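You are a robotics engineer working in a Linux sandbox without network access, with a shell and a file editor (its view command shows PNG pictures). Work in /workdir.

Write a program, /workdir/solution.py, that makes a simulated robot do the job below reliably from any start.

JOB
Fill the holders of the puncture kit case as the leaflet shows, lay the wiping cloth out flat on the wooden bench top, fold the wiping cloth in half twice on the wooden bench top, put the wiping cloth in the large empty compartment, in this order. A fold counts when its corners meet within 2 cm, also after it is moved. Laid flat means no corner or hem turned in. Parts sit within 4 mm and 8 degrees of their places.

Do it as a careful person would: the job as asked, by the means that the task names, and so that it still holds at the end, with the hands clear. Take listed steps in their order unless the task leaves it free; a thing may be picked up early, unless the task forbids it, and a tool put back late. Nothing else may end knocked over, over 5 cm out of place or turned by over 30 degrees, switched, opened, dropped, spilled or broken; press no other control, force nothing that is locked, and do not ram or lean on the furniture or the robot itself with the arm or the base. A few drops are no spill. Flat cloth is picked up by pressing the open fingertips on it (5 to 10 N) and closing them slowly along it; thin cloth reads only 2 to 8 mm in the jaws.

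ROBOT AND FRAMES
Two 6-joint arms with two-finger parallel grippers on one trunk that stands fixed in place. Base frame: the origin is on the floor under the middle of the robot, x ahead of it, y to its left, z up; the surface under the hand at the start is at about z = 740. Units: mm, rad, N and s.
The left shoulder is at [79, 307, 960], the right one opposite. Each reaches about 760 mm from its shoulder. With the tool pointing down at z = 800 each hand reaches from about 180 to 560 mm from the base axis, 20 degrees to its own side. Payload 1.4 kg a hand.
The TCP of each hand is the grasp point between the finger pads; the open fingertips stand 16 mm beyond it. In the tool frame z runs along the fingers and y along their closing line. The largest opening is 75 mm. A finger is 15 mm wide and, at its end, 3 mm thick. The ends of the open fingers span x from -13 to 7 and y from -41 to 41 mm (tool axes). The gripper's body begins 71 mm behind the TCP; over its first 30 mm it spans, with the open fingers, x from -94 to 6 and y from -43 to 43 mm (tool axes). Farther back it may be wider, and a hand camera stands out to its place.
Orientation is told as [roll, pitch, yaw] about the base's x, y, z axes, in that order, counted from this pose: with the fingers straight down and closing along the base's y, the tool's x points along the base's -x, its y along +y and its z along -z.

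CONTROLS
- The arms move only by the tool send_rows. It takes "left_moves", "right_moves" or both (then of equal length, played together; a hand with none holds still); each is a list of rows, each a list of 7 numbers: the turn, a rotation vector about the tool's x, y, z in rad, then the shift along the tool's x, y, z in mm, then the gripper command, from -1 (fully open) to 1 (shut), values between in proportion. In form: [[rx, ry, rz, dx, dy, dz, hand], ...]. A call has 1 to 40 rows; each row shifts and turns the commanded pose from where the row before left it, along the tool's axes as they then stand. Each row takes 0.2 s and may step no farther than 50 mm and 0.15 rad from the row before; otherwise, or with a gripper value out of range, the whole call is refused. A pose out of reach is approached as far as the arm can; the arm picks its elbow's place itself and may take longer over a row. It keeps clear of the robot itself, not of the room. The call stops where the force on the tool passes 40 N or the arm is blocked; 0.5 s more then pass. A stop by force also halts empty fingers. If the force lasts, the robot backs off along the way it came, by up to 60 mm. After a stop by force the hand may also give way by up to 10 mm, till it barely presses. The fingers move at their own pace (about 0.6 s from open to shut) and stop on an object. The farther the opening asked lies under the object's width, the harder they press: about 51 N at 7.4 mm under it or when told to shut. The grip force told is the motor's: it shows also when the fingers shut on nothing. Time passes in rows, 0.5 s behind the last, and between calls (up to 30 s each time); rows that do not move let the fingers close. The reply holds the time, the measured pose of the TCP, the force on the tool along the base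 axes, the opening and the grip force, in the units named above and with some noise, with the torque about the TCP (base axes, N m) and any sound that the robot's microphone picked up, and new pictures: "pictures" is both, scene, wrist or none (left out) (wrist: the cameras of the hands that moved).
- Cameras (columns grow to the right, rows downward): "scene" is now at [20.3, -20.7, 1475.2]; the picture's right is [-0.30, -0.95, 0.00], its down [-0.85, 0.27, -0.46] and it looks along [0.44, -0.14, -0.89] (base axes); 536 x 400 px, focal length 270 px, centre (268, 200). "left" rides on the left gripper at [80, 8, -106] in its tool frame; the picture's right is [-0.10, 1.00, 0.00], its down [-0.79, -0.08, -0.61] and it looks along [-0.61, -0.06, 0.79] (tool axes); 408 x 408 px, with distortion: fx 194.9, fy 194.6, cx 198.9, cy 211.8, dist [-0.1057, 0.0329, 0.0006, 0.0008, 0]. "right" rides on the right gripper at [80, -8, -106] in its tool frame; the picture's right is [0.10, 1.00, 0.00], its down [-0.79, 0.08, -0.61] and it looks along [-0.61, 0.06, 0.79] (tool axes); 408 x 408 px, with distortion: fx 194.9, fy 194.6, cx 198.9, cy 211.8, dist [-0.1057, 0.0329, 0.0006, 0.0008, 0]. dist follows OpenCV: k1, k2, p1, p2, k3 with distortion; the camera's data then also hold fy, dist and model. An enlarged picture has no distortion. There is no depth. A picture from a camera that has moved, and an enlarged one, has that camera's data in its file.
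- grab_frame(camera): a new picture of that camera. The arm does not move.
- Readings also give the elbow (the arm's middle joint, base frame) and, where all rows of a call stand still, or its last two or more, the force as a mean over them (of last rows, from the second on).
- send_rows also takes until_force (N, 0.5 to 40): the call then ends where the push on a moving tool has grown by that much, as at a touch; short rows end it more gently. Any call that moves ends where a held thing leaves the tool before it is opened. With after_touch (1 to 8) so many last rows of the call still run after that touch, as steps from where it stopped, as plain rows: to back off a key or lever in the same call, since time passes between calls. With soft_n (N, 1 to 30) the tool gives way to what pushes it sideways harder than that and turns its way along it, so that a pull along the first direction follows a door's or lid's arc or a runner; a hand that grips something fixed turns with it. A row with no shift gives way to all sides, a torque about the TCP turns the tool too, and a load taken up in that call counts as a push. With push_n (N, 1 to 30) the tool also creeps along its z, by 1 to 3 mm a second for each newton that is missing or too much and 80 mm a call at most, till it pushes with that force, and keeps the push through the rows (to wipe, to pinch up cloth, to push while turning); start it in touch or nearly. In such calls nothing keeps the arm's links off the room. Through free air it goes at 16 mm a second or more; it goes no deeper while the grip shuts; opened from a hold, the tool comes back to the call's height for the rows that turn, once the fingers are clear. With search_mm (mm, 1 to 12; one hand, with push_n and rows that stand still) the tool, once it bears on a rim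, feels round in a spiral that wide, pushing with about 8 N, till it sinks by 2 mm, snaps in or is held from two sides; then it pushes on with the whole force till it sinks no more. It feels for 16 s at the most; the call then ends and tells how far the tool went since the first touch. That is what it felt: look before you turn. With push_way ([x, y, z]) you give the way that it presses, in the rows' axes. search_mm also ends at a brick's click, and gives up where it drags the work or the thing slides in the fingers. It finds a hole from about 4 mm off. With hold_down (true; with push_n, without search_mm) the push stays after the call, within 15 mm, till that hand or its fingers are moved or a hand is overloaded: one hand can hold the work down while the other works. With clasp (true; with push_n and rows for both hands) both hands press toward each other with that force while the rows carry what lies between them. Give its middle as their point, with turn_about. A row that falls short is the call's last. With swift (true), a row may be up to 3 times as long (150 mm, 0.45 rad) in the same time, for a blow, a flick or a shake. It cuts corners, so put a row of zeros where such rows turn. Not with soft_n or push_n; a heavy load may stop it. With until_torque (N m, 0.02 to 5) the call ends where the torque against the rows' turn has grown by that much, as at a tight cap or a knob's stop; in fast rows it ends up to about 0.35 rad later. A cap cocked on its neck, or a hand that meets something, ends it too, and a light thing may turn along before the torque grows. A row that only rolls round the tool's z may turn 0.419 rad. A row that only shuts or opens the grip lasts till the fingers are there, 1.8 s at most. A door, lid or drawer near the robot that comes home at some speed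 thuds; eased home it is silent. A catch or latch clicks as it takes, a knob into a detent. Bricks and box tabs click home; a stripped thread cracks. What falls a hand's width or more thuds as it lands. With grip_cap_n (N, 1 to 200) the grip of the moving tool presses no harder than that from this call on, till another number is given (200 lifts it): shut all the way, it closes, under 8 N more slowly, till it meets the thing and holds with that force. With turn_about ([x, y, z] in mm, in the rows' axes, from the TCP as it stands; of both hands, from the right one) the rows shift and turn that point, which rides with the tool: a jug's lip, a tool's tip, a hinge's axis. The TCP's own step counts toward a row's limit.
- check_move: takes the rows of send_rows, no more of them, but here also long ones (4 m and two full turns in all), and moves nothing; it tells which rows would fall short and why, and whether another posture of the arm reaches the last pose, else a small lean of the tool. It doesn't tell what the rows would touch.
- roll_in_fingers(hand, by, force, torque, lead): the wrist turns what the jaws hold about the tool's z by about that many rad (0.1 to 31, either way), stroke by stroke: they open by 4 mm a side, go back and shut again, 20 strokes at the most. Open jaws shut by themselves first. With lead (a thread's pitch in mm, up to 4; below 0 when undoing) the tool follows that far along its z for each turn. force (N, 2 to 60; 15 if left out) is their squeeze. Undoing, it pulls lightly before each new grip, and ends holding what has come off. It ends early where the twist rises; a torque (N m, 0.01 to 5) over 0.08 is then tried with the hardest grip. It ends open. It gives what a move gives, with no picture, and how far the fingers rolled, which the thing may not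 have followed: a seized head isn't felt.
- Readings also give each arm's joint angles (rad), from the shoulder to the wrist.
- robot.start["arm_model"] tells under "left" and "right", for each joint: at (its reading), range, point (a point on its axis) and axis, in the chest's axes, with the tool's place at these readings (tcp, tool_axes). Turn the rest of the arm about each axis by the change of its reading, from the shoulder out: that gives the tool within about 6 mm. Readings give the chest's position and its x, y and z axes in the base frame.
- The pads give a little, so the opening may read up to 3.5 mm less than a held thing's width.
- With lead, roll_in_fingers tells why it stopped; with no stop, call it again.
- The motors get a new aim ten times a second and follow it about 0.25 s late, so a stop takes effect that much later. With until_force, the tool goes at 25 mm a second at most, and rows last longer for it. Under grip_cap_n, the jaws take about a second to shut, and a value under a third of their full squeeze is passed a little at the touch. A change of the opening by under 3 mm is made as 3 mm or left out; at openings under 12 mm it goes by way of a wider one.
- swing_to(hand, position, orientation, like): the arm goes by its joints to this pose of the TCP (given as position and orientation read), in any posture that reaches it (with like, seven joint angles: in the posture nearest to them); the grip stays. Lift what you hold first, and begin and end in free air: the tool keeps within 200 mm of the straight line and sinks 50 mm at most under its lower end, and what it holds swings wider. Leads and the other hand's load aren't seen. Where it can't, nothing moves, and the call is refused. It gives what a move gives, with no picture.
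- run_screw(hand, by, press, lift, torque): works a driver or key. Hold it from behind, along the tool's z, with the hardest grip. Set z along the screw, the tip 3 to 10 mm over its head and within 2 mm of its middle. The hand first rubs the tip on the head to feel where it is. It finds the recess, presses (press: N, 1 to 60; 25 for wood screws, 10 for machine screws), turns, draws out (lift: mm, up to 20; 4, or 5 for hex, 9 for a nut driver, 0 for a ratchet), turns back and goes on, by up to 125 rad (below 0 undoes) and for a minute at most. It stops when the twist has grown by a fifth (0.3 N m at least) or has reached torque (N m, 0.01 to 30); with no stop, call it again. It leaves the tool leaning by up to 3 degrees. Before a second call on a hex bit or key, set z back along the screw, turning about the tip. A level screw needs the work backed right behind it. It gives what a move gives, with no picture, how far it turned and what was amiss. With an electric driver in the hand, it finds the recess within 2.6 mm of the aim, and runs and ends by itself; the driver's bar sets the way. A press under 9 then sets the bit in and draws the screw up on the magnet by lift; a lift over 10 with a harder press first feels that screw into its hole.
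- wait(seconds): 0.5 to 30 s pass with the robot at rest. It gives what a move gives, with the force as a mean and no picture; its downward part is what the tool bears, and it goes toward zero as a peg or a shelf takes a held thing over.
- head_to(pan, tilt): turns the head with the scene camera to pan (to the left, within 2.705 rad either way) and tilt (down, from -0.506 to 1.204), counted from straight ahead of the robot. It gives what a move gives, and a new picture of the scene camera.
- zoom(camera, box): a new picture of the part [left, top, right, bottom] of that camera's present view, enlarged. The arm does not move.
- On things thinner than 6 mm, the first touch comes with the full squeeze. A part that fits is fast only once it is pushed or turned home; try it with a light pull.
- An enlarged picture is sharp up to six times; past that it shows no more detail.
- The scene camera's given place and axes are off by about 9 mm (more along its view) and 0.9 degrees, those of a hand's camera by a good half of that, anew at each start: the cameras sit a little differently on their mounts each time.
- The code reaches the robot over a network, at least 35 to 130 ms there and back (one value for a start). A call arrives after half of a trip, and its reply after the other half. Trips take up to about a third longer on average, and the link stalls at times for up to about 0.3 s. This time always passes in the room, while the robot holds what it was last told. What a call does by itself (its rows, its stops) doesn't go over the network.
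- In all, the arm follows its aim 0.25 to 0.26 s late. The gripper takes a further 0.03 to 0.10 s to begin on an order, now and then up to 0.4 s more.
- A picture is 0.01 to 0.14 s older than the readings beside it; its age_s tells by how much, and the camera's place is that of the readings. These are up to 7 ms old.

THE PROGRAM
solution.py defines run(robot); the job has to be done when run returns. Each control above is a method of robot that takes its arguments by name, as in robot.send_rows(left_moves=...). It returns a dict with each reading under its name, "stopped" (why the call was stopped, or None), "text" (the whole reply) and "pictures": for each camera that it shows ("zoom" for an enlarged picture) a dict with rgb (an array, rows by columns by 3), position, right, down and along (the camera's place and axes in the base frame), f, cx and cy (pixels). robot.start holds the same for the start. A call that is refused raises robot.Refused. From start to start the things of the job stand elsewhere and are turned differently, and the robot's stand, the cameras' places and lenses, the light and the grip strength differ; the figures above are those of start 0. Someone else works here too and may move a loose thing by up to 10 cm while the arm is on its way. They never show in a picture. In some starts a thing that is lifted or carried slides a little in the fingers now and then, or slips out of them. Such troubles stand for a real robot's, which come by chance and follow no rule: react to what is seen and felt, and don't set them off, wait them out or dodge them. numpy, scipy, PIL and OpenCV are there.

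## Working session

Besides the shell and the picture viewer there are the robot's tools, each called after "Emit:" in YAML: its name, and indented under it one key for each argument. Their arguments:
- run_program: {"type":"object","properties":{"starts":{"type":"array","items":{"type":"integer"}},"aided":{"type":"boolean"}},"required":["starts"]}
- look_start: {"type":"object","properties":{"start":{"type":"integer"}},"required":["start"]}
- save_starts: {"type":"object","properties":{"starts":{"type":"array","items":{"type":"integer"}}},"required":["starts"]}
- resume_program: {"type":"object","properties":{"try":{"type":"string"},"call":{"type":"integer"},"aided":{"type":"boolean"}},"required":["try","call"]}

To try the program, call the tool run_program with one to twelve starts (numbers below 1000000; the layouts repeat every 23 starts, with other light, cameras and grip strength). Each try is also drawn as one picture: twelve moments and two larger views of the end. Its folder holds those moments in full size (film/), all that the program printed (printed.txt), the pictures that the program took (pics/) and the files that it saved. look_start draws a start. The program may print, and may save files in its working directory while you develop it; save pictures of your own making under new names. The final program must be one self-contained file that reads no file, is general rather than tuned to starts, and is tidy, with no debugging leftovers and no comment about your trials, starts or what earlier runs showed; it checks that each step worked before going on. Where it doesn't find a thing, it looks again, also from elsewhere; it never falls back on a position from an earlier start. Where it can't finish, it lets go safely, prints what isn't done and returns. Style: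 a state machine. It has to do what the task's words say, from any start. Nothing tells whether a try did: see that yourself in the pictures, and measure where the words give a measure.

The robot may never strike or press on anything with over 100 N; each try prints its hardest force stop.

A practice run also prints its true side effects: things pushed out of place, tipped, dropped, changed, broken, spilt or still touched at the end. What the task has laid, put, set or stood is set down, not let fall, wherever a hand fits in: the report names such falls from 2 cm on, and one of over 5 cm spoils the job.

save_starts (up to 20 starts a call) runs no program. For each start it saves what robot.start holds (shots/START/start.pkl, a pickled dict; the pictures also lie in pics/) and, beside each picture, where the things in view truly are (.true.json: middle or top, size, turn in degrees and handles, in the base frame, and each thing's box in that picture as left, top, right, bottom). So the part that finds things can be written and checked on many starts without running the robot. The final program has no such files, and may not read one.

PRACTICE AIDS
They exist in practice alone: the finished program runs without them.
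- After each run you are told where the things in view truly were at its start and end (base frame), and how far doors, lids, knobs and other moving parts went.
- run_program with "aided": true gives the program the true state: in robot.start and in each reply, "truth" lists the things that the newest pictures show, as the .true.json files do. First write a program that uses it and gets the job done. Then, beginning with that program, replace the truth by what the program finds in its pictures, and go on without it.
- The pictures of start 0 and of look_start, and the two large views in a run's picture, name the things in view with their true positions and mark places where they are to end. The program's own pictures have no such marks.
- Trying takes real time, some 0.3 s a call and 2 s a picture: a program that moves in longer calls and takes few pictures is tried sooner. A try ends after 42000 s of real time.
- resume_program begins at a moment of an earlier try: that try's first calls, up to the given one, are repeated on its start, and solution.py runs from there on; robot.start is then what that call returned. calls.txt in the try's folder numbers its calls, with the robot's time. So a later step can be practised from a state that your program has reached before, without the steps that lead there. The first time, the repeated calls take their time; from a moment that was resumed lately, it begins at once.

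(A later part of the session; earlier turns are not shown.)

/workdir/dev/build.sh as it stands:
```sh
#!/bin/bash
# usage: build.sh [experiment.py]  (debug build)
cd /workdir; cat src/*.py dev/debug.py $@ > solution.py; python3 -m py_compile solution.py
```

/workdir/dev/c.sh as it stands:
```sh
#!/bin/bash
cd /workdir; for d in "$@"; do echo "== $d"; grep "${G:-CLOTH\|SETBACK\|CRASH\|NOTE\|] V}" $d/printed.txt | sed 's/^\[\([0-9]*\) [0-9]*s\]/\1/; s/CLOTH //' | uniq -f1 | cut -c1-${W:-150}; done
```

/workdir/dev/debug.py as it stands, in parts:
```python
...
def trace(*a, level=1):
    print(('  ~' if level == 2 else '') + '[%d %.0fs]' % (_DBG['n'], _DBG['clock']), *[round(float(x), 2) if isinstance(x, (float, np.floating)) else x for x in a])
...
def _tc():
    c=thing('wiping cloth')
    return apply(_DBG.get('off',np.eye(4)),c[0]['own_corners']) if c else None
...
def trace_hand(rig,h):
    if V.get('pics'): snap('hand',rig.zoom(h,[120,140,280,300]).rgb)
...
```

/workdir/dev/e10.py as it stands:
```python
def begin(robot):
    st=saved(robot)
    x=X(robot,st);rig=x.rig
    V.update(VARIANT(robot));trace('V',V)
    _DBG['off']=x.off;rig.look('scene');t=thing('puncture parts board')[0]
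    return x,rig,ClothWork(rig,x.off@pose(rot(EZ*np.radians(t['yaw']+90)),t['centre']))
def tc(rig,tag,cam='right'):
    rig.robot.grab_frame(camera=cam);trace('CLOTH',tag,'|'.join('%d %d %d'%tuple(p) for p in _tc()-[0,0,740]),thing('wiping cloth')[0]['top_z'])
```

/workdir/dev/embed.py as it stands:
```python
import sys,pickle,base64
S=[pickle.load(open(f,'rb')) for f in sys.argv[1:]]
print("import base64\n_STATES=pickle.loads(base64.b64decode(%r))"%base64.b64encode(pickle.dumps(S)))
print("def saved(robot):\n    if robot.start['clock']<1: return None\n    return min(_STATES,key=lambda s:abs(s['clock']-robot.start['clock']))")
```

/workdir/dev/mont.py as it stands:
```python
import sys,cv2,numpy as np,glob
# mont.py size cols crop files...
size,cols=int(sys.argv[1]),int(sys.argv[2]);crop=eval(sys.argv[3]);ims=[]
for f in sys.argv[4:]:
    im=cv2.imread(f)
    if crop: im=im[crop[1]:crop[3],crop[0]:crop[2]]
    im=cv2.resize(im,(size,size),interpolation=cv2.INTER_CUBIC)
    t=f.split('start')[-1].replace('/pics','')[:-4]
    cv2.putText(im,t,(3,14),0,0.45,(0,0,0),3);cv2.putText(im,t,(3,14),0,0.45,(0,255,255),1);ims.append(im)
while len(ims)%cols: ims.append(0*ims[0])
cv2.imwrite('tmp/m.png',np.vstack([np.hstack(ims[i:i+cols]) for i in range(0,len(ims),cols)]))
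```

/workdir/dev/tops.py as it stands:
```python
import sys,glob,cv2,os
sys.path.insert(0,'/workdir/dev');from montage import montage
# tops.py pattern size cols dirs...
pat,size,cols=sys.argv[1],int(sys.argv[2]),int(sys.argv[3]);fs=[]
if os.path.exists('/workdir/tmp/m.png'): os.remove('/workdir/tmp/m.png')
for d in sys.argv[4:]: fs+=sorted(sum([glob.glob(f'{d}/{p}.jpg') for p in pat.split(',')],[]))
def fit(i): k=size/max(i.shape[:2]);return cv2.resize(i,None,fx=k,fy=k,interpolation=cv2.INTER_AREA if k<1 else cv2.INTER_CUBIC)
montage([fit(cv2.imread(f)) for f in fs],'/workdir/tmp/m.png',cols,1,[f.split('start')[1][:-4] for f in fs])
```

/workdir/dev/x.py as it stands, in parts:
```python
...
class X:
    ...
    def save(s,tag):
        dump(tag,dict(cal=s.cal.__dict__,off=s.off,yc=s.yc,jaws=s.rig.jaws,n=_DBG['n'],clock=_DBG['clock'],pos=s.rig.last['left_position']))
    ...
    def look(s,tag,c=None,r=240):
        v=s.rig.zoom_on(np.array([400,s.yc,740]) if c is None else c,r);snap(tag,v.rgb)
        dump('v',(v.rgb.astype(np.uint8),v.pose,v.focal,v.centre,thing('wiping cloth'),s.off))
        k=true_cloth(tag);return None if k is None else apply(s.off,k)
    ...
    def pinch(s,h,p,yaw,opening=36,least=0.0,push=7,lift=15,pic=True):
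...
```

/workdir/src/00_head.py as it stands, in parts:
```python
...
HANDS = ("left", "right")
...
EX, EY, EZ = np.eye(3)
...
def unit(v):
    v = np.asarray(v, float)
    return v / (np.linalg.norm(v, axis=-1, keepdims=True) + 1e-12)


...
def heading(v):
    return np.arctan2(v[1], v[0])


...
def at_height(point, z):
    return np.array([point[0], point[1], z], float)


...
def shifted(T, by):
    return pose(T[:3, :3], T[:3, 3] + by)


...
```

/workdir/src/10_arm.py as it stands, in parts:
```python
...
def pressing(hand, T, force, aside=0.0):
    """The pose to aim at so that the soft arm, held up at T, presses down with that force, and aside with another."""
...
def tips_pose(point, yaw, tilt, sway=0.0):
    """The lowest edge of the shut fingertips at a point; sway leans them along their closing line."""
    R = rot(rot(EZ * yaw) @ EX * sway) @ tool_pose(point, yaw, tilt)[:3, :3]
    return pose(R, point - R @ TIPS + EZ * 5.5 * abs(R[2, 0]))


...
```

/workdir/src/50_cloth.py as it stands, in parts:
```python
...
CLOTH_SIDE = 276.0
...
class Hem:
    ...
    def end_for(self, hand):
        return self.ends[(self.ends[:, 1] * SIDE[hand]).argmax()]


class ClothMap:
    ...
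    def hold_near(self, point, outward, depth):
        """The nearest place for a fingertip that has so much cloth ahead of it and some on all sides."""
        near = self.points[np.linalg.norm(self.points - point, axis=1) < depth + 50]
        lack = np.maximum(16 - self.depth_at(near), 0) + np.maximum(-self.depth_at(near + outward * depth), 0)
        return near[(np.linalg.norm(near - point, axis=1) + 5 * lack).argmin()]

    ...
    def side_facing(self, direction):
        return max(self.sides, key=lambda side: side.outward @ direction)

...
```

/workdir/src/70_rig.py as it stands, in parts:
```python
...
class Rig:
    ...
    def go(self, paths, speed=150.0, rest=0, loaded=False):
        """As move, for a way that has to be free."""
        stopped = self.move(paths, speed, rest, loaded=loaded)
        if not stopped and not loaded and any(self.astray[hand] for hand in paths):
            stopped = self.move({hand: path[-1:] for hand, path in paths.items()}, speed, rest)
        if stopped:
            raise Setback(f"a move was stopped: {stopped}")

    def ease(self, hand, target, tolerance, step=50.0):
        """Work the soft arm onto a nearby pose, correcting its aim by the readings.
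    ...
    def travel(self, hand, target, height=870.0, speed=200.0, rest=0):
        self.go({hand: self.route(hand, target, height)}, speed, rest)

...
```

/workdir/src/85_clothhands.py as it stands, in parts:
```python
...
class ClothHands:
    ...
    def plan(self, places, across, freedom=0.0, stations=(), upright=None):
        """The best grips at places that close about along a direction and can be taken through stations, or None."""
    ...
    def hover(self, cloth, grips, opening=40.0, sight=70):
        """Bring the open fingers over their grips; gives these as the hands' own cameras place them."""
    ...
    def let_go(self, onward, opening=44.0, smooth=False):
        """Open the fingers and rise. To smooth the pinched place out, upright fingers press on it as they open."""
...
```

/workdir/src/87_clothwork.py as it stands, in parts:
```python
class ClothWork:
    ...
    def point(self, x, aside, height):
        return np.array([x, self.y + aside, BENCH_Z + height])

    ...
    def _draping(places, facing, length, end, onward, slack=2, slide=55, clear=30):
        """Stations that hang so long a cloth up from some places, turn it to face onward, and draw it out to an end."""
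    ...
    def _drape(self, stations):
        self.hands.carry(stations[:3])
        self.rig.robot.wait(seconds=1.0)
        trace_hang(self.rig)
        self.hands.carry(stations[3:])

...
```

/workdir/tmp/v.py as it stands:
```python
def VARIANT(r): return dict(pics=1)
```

View /workdir/tmp/m.png

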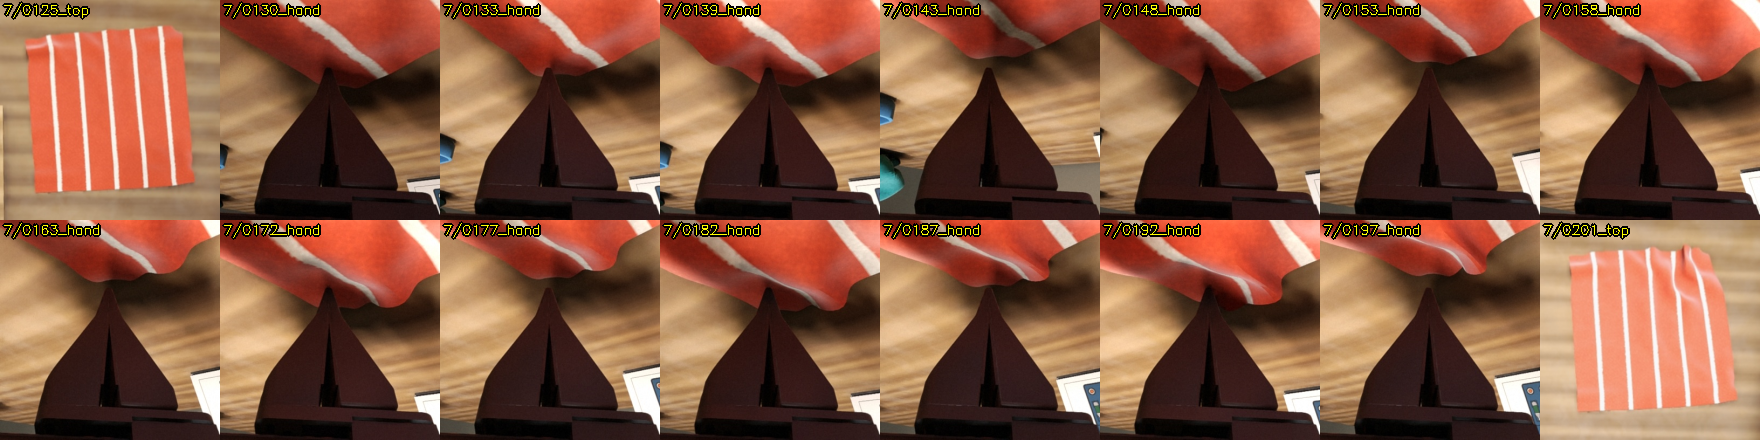

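```bash
cd /workdir && cat > tmp/e.py <<'E'
def main(robot):
    x,rig,w=begin(robot);H=w.hands
    cloth=w.look();hem=cloth.side_facing(-EX)
    places={h:cloth.hold_near(hem.end_for(h),hem.outward,12) for h in HANDS}
    st=w._draping(places,np.cross(unit(places['left']-places['right']),EZ),CLOTH_SIDE-30,w.point(570,0,0),EX,2,60)
    H.pinch(H.hover(cloth,H.plan(places,hem.outward,0.3,st[2::5])))
    w._drape(st);H.let_go(EX)
    cloth=w.look();x.save('f');d=unit(-EX-EY);h='right';rig.jaws[h]=0.
    for z in (5,3,1.5):
        k=_tc()
        T=tips_pose(at_height(k[1]-d*15,740+z),heading(-d),0.0)
        rig.travel(h,shifted(T,EZ*20),780.);rig.ease(h,T,1.0);trace_hand(rig,h)
        rig.go({h:[shifted(T,d*18)]},40,rest=1);trace_hand(rig,h)
        rig.go({h:[shifted(T,d*50)]},40,rest=1)
        rig.go({h:[shifted(T,d*50+EZ*20),shifted(T,d*10+EZ*20)]},60,rest=1);trace_hand(rig,h)
        k=_tc();trace('CLOTH',z,np.linalg.norm(k[1]-k[[0,2]],axis=1))
    w.look()
E
dev/build.sh dev/x.py tmp/st.py tmp/v.py dev/e10.py tmp/e.py
```

```text
(no output)
```

Emit:
resume_program:
  try: "057_start7"
  call: 115
  aided: true

```text
start 7: the program ran to its end; ended at 300 s after 71 calls; force stops 0; side effects: none; picture: runs/063_start7/film.png
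truly, at the start (base frame, mm): puncture kit case middle [450.0, -86.0, 751.0], turned -94.0 degrees; tyre lever middle [369.0, 239.0, 755.0], turned -90.0 degrees; tyre lever middle [370.0, 149.0, 755.0], turned -90.0 degrees; gas cartridge middle [370.0, 193.0, 760.0], turned -90.0 degrees; gas cartridge middle [370.0, 103.0, 760.0], turned -90.0 degrees; patch tin middle [240.0, 110.0, 760.0], turned -90.0 degrees; spoke key middle [240.0, 180.0, 757.0], turned -90.0 degrees; glue bottle middle [265.0, 233.0, 775.0], turned 167.0 degrees; wiping cloth middle [622.0, 235.0, 752.0], its own corners [[654.0, 244.0, 743.0], [671.0, 186.0, 741.0], [503.0, 199.0, 743.0], [598.0, 364.0, 742.0]], 33% lying open; wooden bench top top [590.0, -250.0, 740.0], turned -90.0 degrees; large empty compartment top [546.0, -92.0, 744.0], turned -94.0 degrees; puncture parts board middle [310.0, 171.0, 746.0], turned -90.0 degrees
truly, at the end (base frame, mm): puncture kit case middle [399.0, -484.0, 751.0], turned -93.0 degrees; tyre lever middle [369.0, 239.0, 755.0], turned -90.0 degrees; tyre lever middle [370.0, 149.0, 755.0], turned -90.0 degrees; gas cartridge middle [370.0, 193.0, 760.0], turned -90.0 degrees; gas cartridge middle [370.0, 103.0, 760.0], turned -90.0 degrees; patch tin middle [240.0, 110.0, 760.0], turned -90.0 degrees; spoke key middle [240.0, 180.0, 757.0], turned -90.0 degrees; glue bottle middle [265.0, 233.0, 775.0], turned 167.0 degrees; wiping cloth middle [362.0, -192.0, 742.0], its own corners [[227.0, -53.0, 741.0], [237.0, -319.0, 751.0], [466.0, -330.0, 753.0], [453.0, -60.0, 762.0]], 92% lying open; wooden bench top top [590.0, -250.0, 740.0], turned -90.0 degrees; large empty compartment top [495.0, -490.0, 744.0], turned -93.0 degrees;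 puncture parts board middle [310.0, 171.0, 746.0], turned -90.0 degrees
```

```bash
cd /workdir && G='CLOTH\|SETBACK\|pinch\|CRASH\|NOTE\|hems' dev/c.sh runs/063* | cut -c1-200; python3 dev/tops.py '*top,*hand' 220 8 runs/063*
```

```text
== runs/063_start7
125 75 u 1.7 0.99 top 13 554 42 1|565 -215 1|308 -252 3|288 24 1
138 pinch left -1.51 0.0 1.7
138 pinch right 1.64 0.08 2.2
155 67 u 2.4 0.89 top 24 317 44 1|333 -220 10|567 -227 11|546 37 24
164 5 [265.42 229.23]
173 3 [265.42 229.27]
182 1.5 [266.38 229.27]
186 68 u 2.2 0.92 top 22 229 -51 1|240 -317 11|469 -326 13|455 -56 22
```

View /workdir/tmp/m.png

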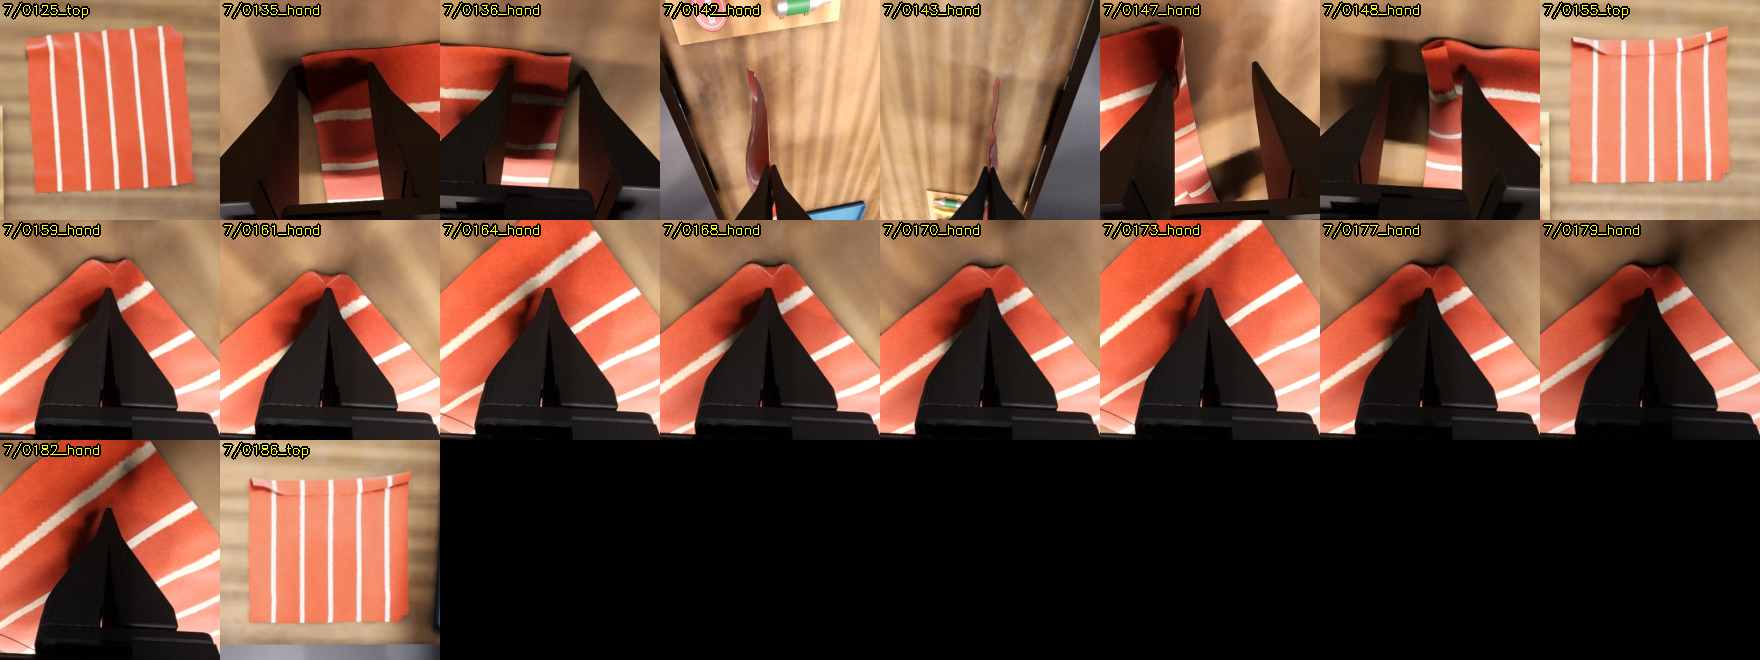

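```bash
cd /workdir && cat > tmp/e.py <<'E'
def main(robot):
    x,rig,w=begin(robot);H=w.hands
    cloth=w.look();d=unit(-EX-EY);h='right';rig.jaws[h]=rig.jaws['left']=0.
    L=tips_pose(at_height(_tc()[1]-d*220,742),-1.5,0.3)
    rig.travel('left',shifted(L,EZ*20),780.);rig.go({'left':[pressing('left',L,8)]},50,loaded=True)
    for z in (5,2,-3):
        k=_tc()
        T=tips_pose(at_height(k[1]-d*15,740+z),heading(-d),0.0)
        rig.travel(h,shifted(T,EZ*20),780.);rig.go({h:[T]},40,rest=1);trace_hand(rig,h)
        rig.go({h:[shifted(T,d*24)]},40,rest=1);trace_hand(rig,h)
        rig.go({h:[shifted(T,d*50)]},40,rest=1)
        rig.go({h:[shifted(T,d*50+EZ*20),shifted(T,d*10+EZ*20)]},60,rest=1);trace_hand(rig,h)
        k=_tc();trace('CLOTH',z,np.linalg.norm(k[1]-k[[0,2]],axis=1),k[1])
E
ls runs/063*/*_f.pkl; python3 dev/embed.py runs/063*/*_f.pkl > tmp/st.py
dev/build.sh dev/x.py tmp/st.py tmp/v.py dev/e10.py tmp/e.py
```

```text
runs/063_start7/0155_f.pkl
```

```bash
cd /workdir && sed -n '150,160p' runs/063_start7/calls.txt | cut -c1-100
```

```text
150 264.4 s send_rows
151 267.8 s send_rows
152 268.6 s send_rows
153 269.6 s head_to
154 269.6 s grab_frame
155 269.7 s zoom
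156 272.7 s send_rows
157 273.6 s send_rows
158 274.8 s send_rows
159 274.9 s zoom
160 276.2 s send_rows
```

Emit:
resume_program:
  try: "063_start7"
  call: 155
  aided: true

```text
start 7: the program ran to its end; ended at 276 s after 9 calls; force stops 0; side effects: none; picture: runs/064_start7/film.png
truly, at the start (base frame, mm): puncture kit case middle [450.0, -86.0, 751.0], turned -94.0 degrees; tyre lever middle [369.0, 239.0, 755.0], turned -90.0 degrees; tyre lever middle [370.0, 149.0, 755.0], turned -90.0 degrees; gas cartridge middle [370.0, 193.0, 760.0], turned -90.0 degrees; gas cartridge middle [370.0, 103.0, 760.0], turned -90.0 degrees; patch tin middle [240.0, 110.0, 760.0], turned -90.0 degrees; spoke key middle [240.0, 180.0, 757.0], turned -90.0 degrees; glue bottle middle [265.0, 233.0, 775.0], turned 167.0 degrees; wiping cloth middle [622.0, 235.0, 752.0], its own corners [[654.0, 244.0, 743.0], [671.0, 186.0, 741.0], [503.0, 199.0, 743.0], [598.0, 364.0, 742.0]], 33% lying open; wooden bench top top [590.0, -250.0, 740.0], turned -90.0 degrees; large empty compartment top [546.0, -92.0, 744.0], turned -94.0 degrees; puncture parts board middle [310.0, 171.0, 746.0], turned -90.0 degrees
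truly, at the end (base frame, mm): puncture kit case middle [399.0, -484.0, 751.0], turned -93.0 degrees; tyre lever middle [369.0, 239.0, 755.0], turned -90.0 degrees; tyre lever middle [370.0, 149.0, 755.0], turned -90.0 degrees; gas cartridge middle [370.0, 193.0, 760.0], turned -90.0 degrees; gas cartridge middle [370.0, 103.0, 760.0], turned -90.0 degrees; patch tin middle [240.0, 110.0, 760.0], turned -90.0 degrees; spoke key middle [240.0, 180.0, 757.0], turned -90.0 degrees; glue bottle middle [265.0, 233.0, 775.0], turned 167.0 degrees; wiping cloth middle [451.0, -96.0, 742.0], its own corners [[316.0, 42.0, 741.0], [330.0, -223.0, 750.0], [564.0, -231.0, 751.0], [545.0, 34.0, 764.0]], 89% lying open; wooden bench top top [590.0, -250.0, 740.0], turned -90.0 degrees; large empty compartment top [495.0, -490.0, 744.0], turned -93.0 degrees; puncture parts board middle [310.0, 171.0, 746.0], turned -90.0 degrees; puncture kit leaflet middle [902.0, -82.0, 873.0], turned -89.0 degrees
```

```bash
cd /workdir && G='CLOTH\|SETBACK\|pinch\|CRASH\|NOTE\|hems' dev/c.sh runs/064* | cut -c1-200; python3 dev/mont.py 260 5 '(80,20,320,260)' runs/064*/*hand.jpg
```

```text
== runs/064_start7
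163 68 u 2.2 0.89 top 24 317 44 1|333 -220 10|567 -227 11|546 37 24
164 NOTE send_rows {'left hand out of reach, approached as far as the arm can': "row 17 (row 17: the arm can't take that pose from this posture; short
CRASH Setback("a move was stopped: left hand out of reach, approached as far as the arm can: row 17 (row 17: the arm can't take that pose from this po[ WARN:0@0.008] global loadsave.cpp:275 findDecoder imread_('runs/064*/*hand.jpg'): can't open/read file: check file path/integrity
Traceback (most recent call last):
  File "/workdir/dev/mont.py", line 6, in <module>
    if crop: im=im[crop[1]:crop[3],crop[0]:crop[2]]
                ~~^^^^^^^^^^^^^^^^^^^^^^^^^^^^^^^^^
TypeError: 'NoneType' object is not subscriptable
```

View /workdir/tmp/m.png

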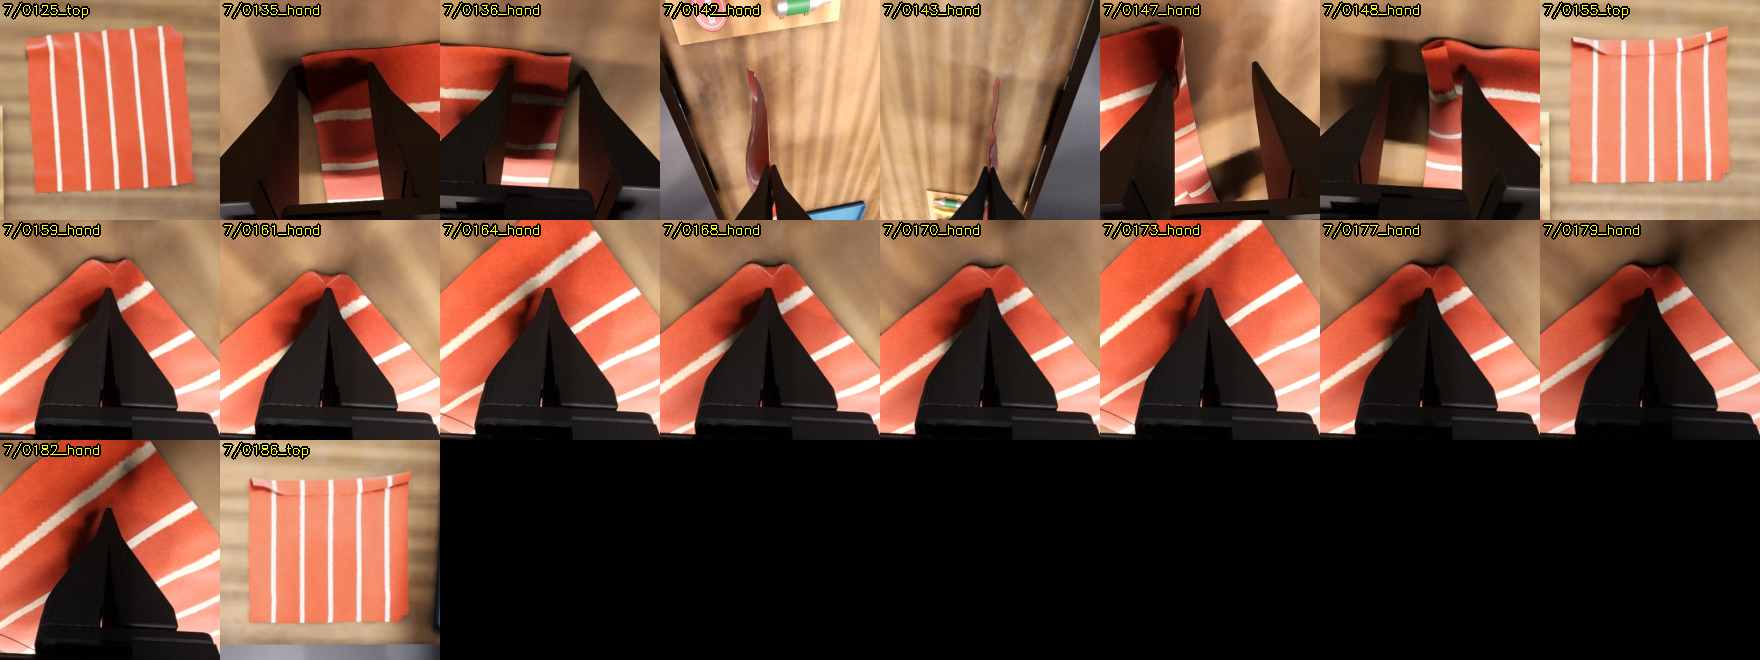

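```bash
cd /workdir && sed -i 's/L=tips_pose(at_height(_tc()\[1\]-d\*220,742),-1.5,0.3)/L=tips_pose(at_height(_tc()[1]+[115,150,0],742),-0.9,0.5)/' tmp/e.py; dev/build.sh dev/x.py tmp/st.py tmp/v.py dev/e10.py tmp/e.py
```

```text
(no output)
```

Emit:
resume_program:
  try: "063_start7"
  call: 155
  aided: true

```text
start 7: the program ran to its end; ended at 310 s after 40 calls; force stops 0; side effects: wiping cloth is still touched; picture: runs/065_start7/film.png
truly, at the start (base frame, mm): puncture kit case middle [450.0, -86.0, 751.0], turned -94.0 degrees; tyre lever middle [369.0, 239.0, 755.0], turned -90.0 degrees; tyre lever middle [370.0, 149.0, 755.0], turned -90.0 degrees; gas cartridge middle [370.0, 193.0, 760.0], turned -90.0 degrees; gas cartridge middle [370.0, 103.0, 760.0], turned -90.0 degrees; patch tin middle [240.0, 110.0, 760.0], turned -90.0 degrees; spoke key middle [240.0, 180.0, 757.0], turned -90.0 degrees; glue bottle middle [265.0, 233.0, 775.0], turned 167.0 degrees; wiping cloth middle [622.0, 235.0, 752.0], its own corners [[654.0, 244.0, 743.0], [671.0, 186.0, 741.0], [503.0, 199.0, 743.0], [598.0, 364.0, 742.0]], 33% lying open; wooden bench top top [590.0, -250.0, 740.0], turned -90.0 degrees; large empty compartment top [546.0, -92.0, 744.0], turned -94.0 degrees; puncture parts board middle [310.0, 171.0, 746.0], turned -90.0 degrees
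truly, at the end (base frame, mm): puncture kit case middle [399.0, -484.0, 751.0], turned -93.0 degrees; tyre lever middle [369.0, 239.0, 755.0], turned -90.0 degrees; tyre lever middle [370.0, 149.0, 755.0], turned -90.0 degrees; gas cartridge middle [370.0, 193.0, 760.0], turned -90.0 degrees; gas cartridge middle [370.0, 103.0, 760.0], turned -90.0 degrees; patch tin middle [240.0, 110.0, 760.0], turned -90.0 degrees; spoke key middle [240.0, 180.0, 757.0], turned -90.0 degrees; glue bottle middle [265.0, 233.0, 775.0], turned 167.0 degrees; wiping cloth middle [437.0, -103.0, 743.0], its own corners [[315.0, 32.0, 741.0], [289.0, -211.0, 751.0], [518.0, -250.0, 753.0], [540.0, 19.0, 762.0]], 83% lying open; wooden bench top top [590.0, -250.0, 740.0], turned -90.0 degrees; puncture parts board middle [310.0, 171.0, 746.0], turned -90.0 degrees
```

```bash
cd /workdir && G='CLOTH\|SETBACK\|pinch\|CRASH\|NOTE\|hems' dev/c.sh runs/065* | cut -c1-200; python3 dev/mont.py 260 5 '(80,20,320,260)' runs/065*/*hand.jpg
```

```text
== runs/065_start7
163 68 u 2.2 0.89 top 24 317 44 1|333 -220 10|567 -227 11|546 37 24
174 5 [272.2  232.06] [ 321.3  -229.69  751.  ]
184 2 [252.33 230.88] [ 306.24 -219.78  751.  ]
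195 -3 [244.59 232.31] [ 292.17 -208.86  751.  ]
```

View /workdir/tmp/m.png

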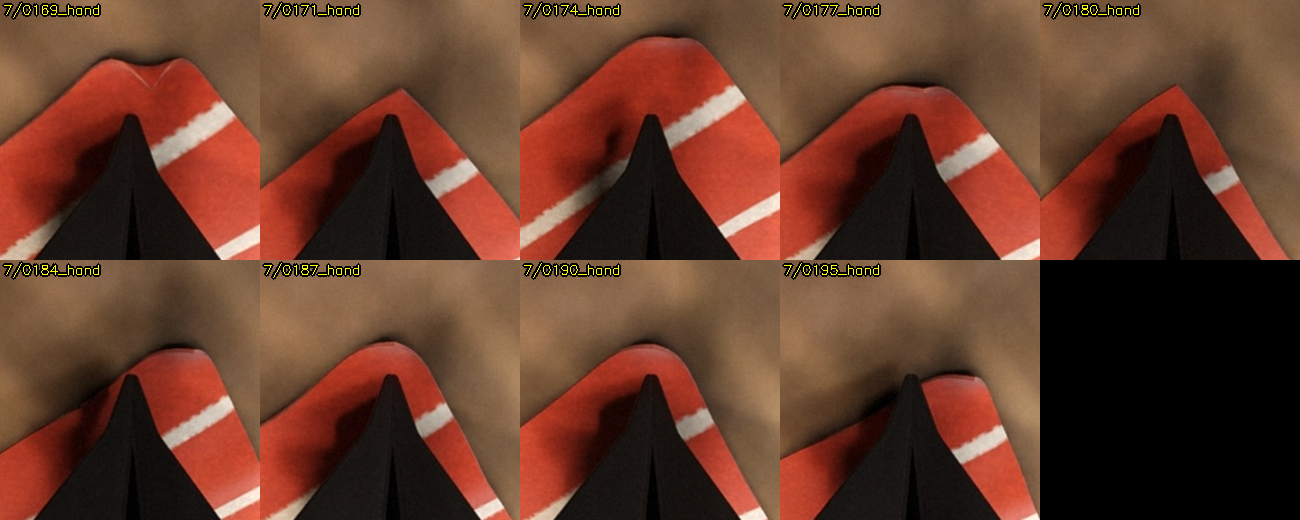

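```bash
cd /workdir && python3 - <<'E'
s=open('tmp/e.py').read()
a=s.index('    for z in')
s=s[:a]+'''    for reach,force,secs in ((26,0,0.5),(20,0,10),(20,8,0.5),(20,8,10),(20,25,10)):
        k=_tc()
        T=tips_pose(at_height(k[1]-d*18,745),heading(-d),0.0);E=shifted(T,d*reach)
        rig.travel(h,shifted(T,EZ*20),780.);rig.go({h:[T,E]},40,rest=1)
        if force: rig.go({h:[pressing(h,shifted(E,-EZ*3),force)]},40,loaded=True)
        rig.robot.wait(seconds=secs);trace_hand(rig,h)
        rig.go({h:[shifted(E,EZ*20)]},60,rest=3);trace_hand(rig,h)
        k=_tc();trace('CLOTH',force,secs,np.linalg.norm(k[1]-k[[0,2]],axis=1),k[1])
'''
open('tmp/e.py','w').write(s)
E
dev/build.sh dev/x.py tmp/st.py tmp/v.py dev/e10.py tmp/e.py
```

```text
(no output)
```

Emit:
resume_program:
  try: "063_start7"
  call: 155
  aided: true

```text
start 7: the program ran to its end; ended at 341 s after 44 calls; force stops 0; side effects: wiping cloth is still touched; picture: runs/066_start7/film.png
truly, at the start (base frame, mm): puncture kit case middle [450.0, -86.0, 751.0], turned -94.0 degrees; tyre lever middle [369.0, 239.0, 755.0], turned -90.0 degrees; tyre lever middle [370.0, 149.0, 755.0], turned -90.0 degrees; gas cartridge middle [370.0, 193.0, 760.0], turned -90.0 degrees; gas cartridge middle [370.0, 103.0, 760.0], turned -90.0 degrees; patch tin middle [240.0, 110.0, 760.0], turned -90.0 degrees; spoke key middle [240.0, 180.0, 757.0], turned -90.0 degrees; glue bottle middle [265.0, 233.0, 775.0], turned 167.0 degrees; wiping cloth middle [622.0, 235.0, 752.0], its own corners [[654.0, 244.0, 743.0], [671.0, 186.0, 741.0], [503.0, 199.0, 743.0], [598.0, 364.0, 742.0]], 33% lying open; wooden bench top top [590.0, -250.0, 740.0], turned -90.0 degrees;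 large empty compartment top [546.0, -92.0, 744.0], turned -94.0 degrees; puncture parts board middle [310.0, 171.0, 746.0], turned -90.0 degrees
truly, at the end (base frame, mm): puncture kit case middle [399.0, -484.0, 751.0], turned -93.0 degrees; tyre lever middle [369.0, 239.0, 755.0], turned -90.0 degrees; tyre lever middle [370.0, 149.0, 755.0], turned -90.0 degrees; gas cartridge middle [370.0, 193.0, 760.0], turned -90.0 degrees; gas cartridge middle [370.0, 103.0, 760.0], turned -90.0 degrees; patch tin middle [240.0, 110.0, 760.0], turned -90.0 degrees; spoke key middle [240.0, 180.0, 757.0], turned -90.0 degrees; glue bottle middle [265.0, 233.0, 775.0], turned 167.0 degrees; wiping cloth middle [449.0, -100.0, 742.0], its own corners [[314.0, 37.0, 741.0], [316.0, -234.0, 750.0], [550.0, -238.0, 753.0], [541.0, 32.0, 762.0]], 90% lying open; wooden bench top top [590.0, -250.0, 740.0], turned -90.0 degrees; large empty compartment top [495.0, -490.0, 744.0], turned -93.0 degrees; puncture parts board middle [310.0, 171.0, 746.0], turned -90.0 degrees
```

```bash
cd /workdir && G='CLOTH\|SETBACK\|pinch\|CRASH\|NOTE\|hems' dev/c.sh runs/066* | cut -c1-200; python3 dev/mont.py 180 10 '(80,20,320,260)' runs/066*/*hand.jpg
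```

```text
== runs/066_start7
163 68 u 2.2 0.89 top 24 317 44 1|333 -220 10|567 -227 11|546 37 24
172 0 0.5 [266.32 229.18] [ 325.27 -225.66  752.  ]
178 0 10 [267.32 229.14] [ 324.28 -227.67  752.  ]
185 8 0.5 [271.2  233.04] [ 320.31 -231.69  751.  ]
192 8 10 [271.2  233.04] [ 320.31 -231.69  751.  ]
199 25 10 [271.16 234.05] [ 319.31 -231.7   750.  ]
```

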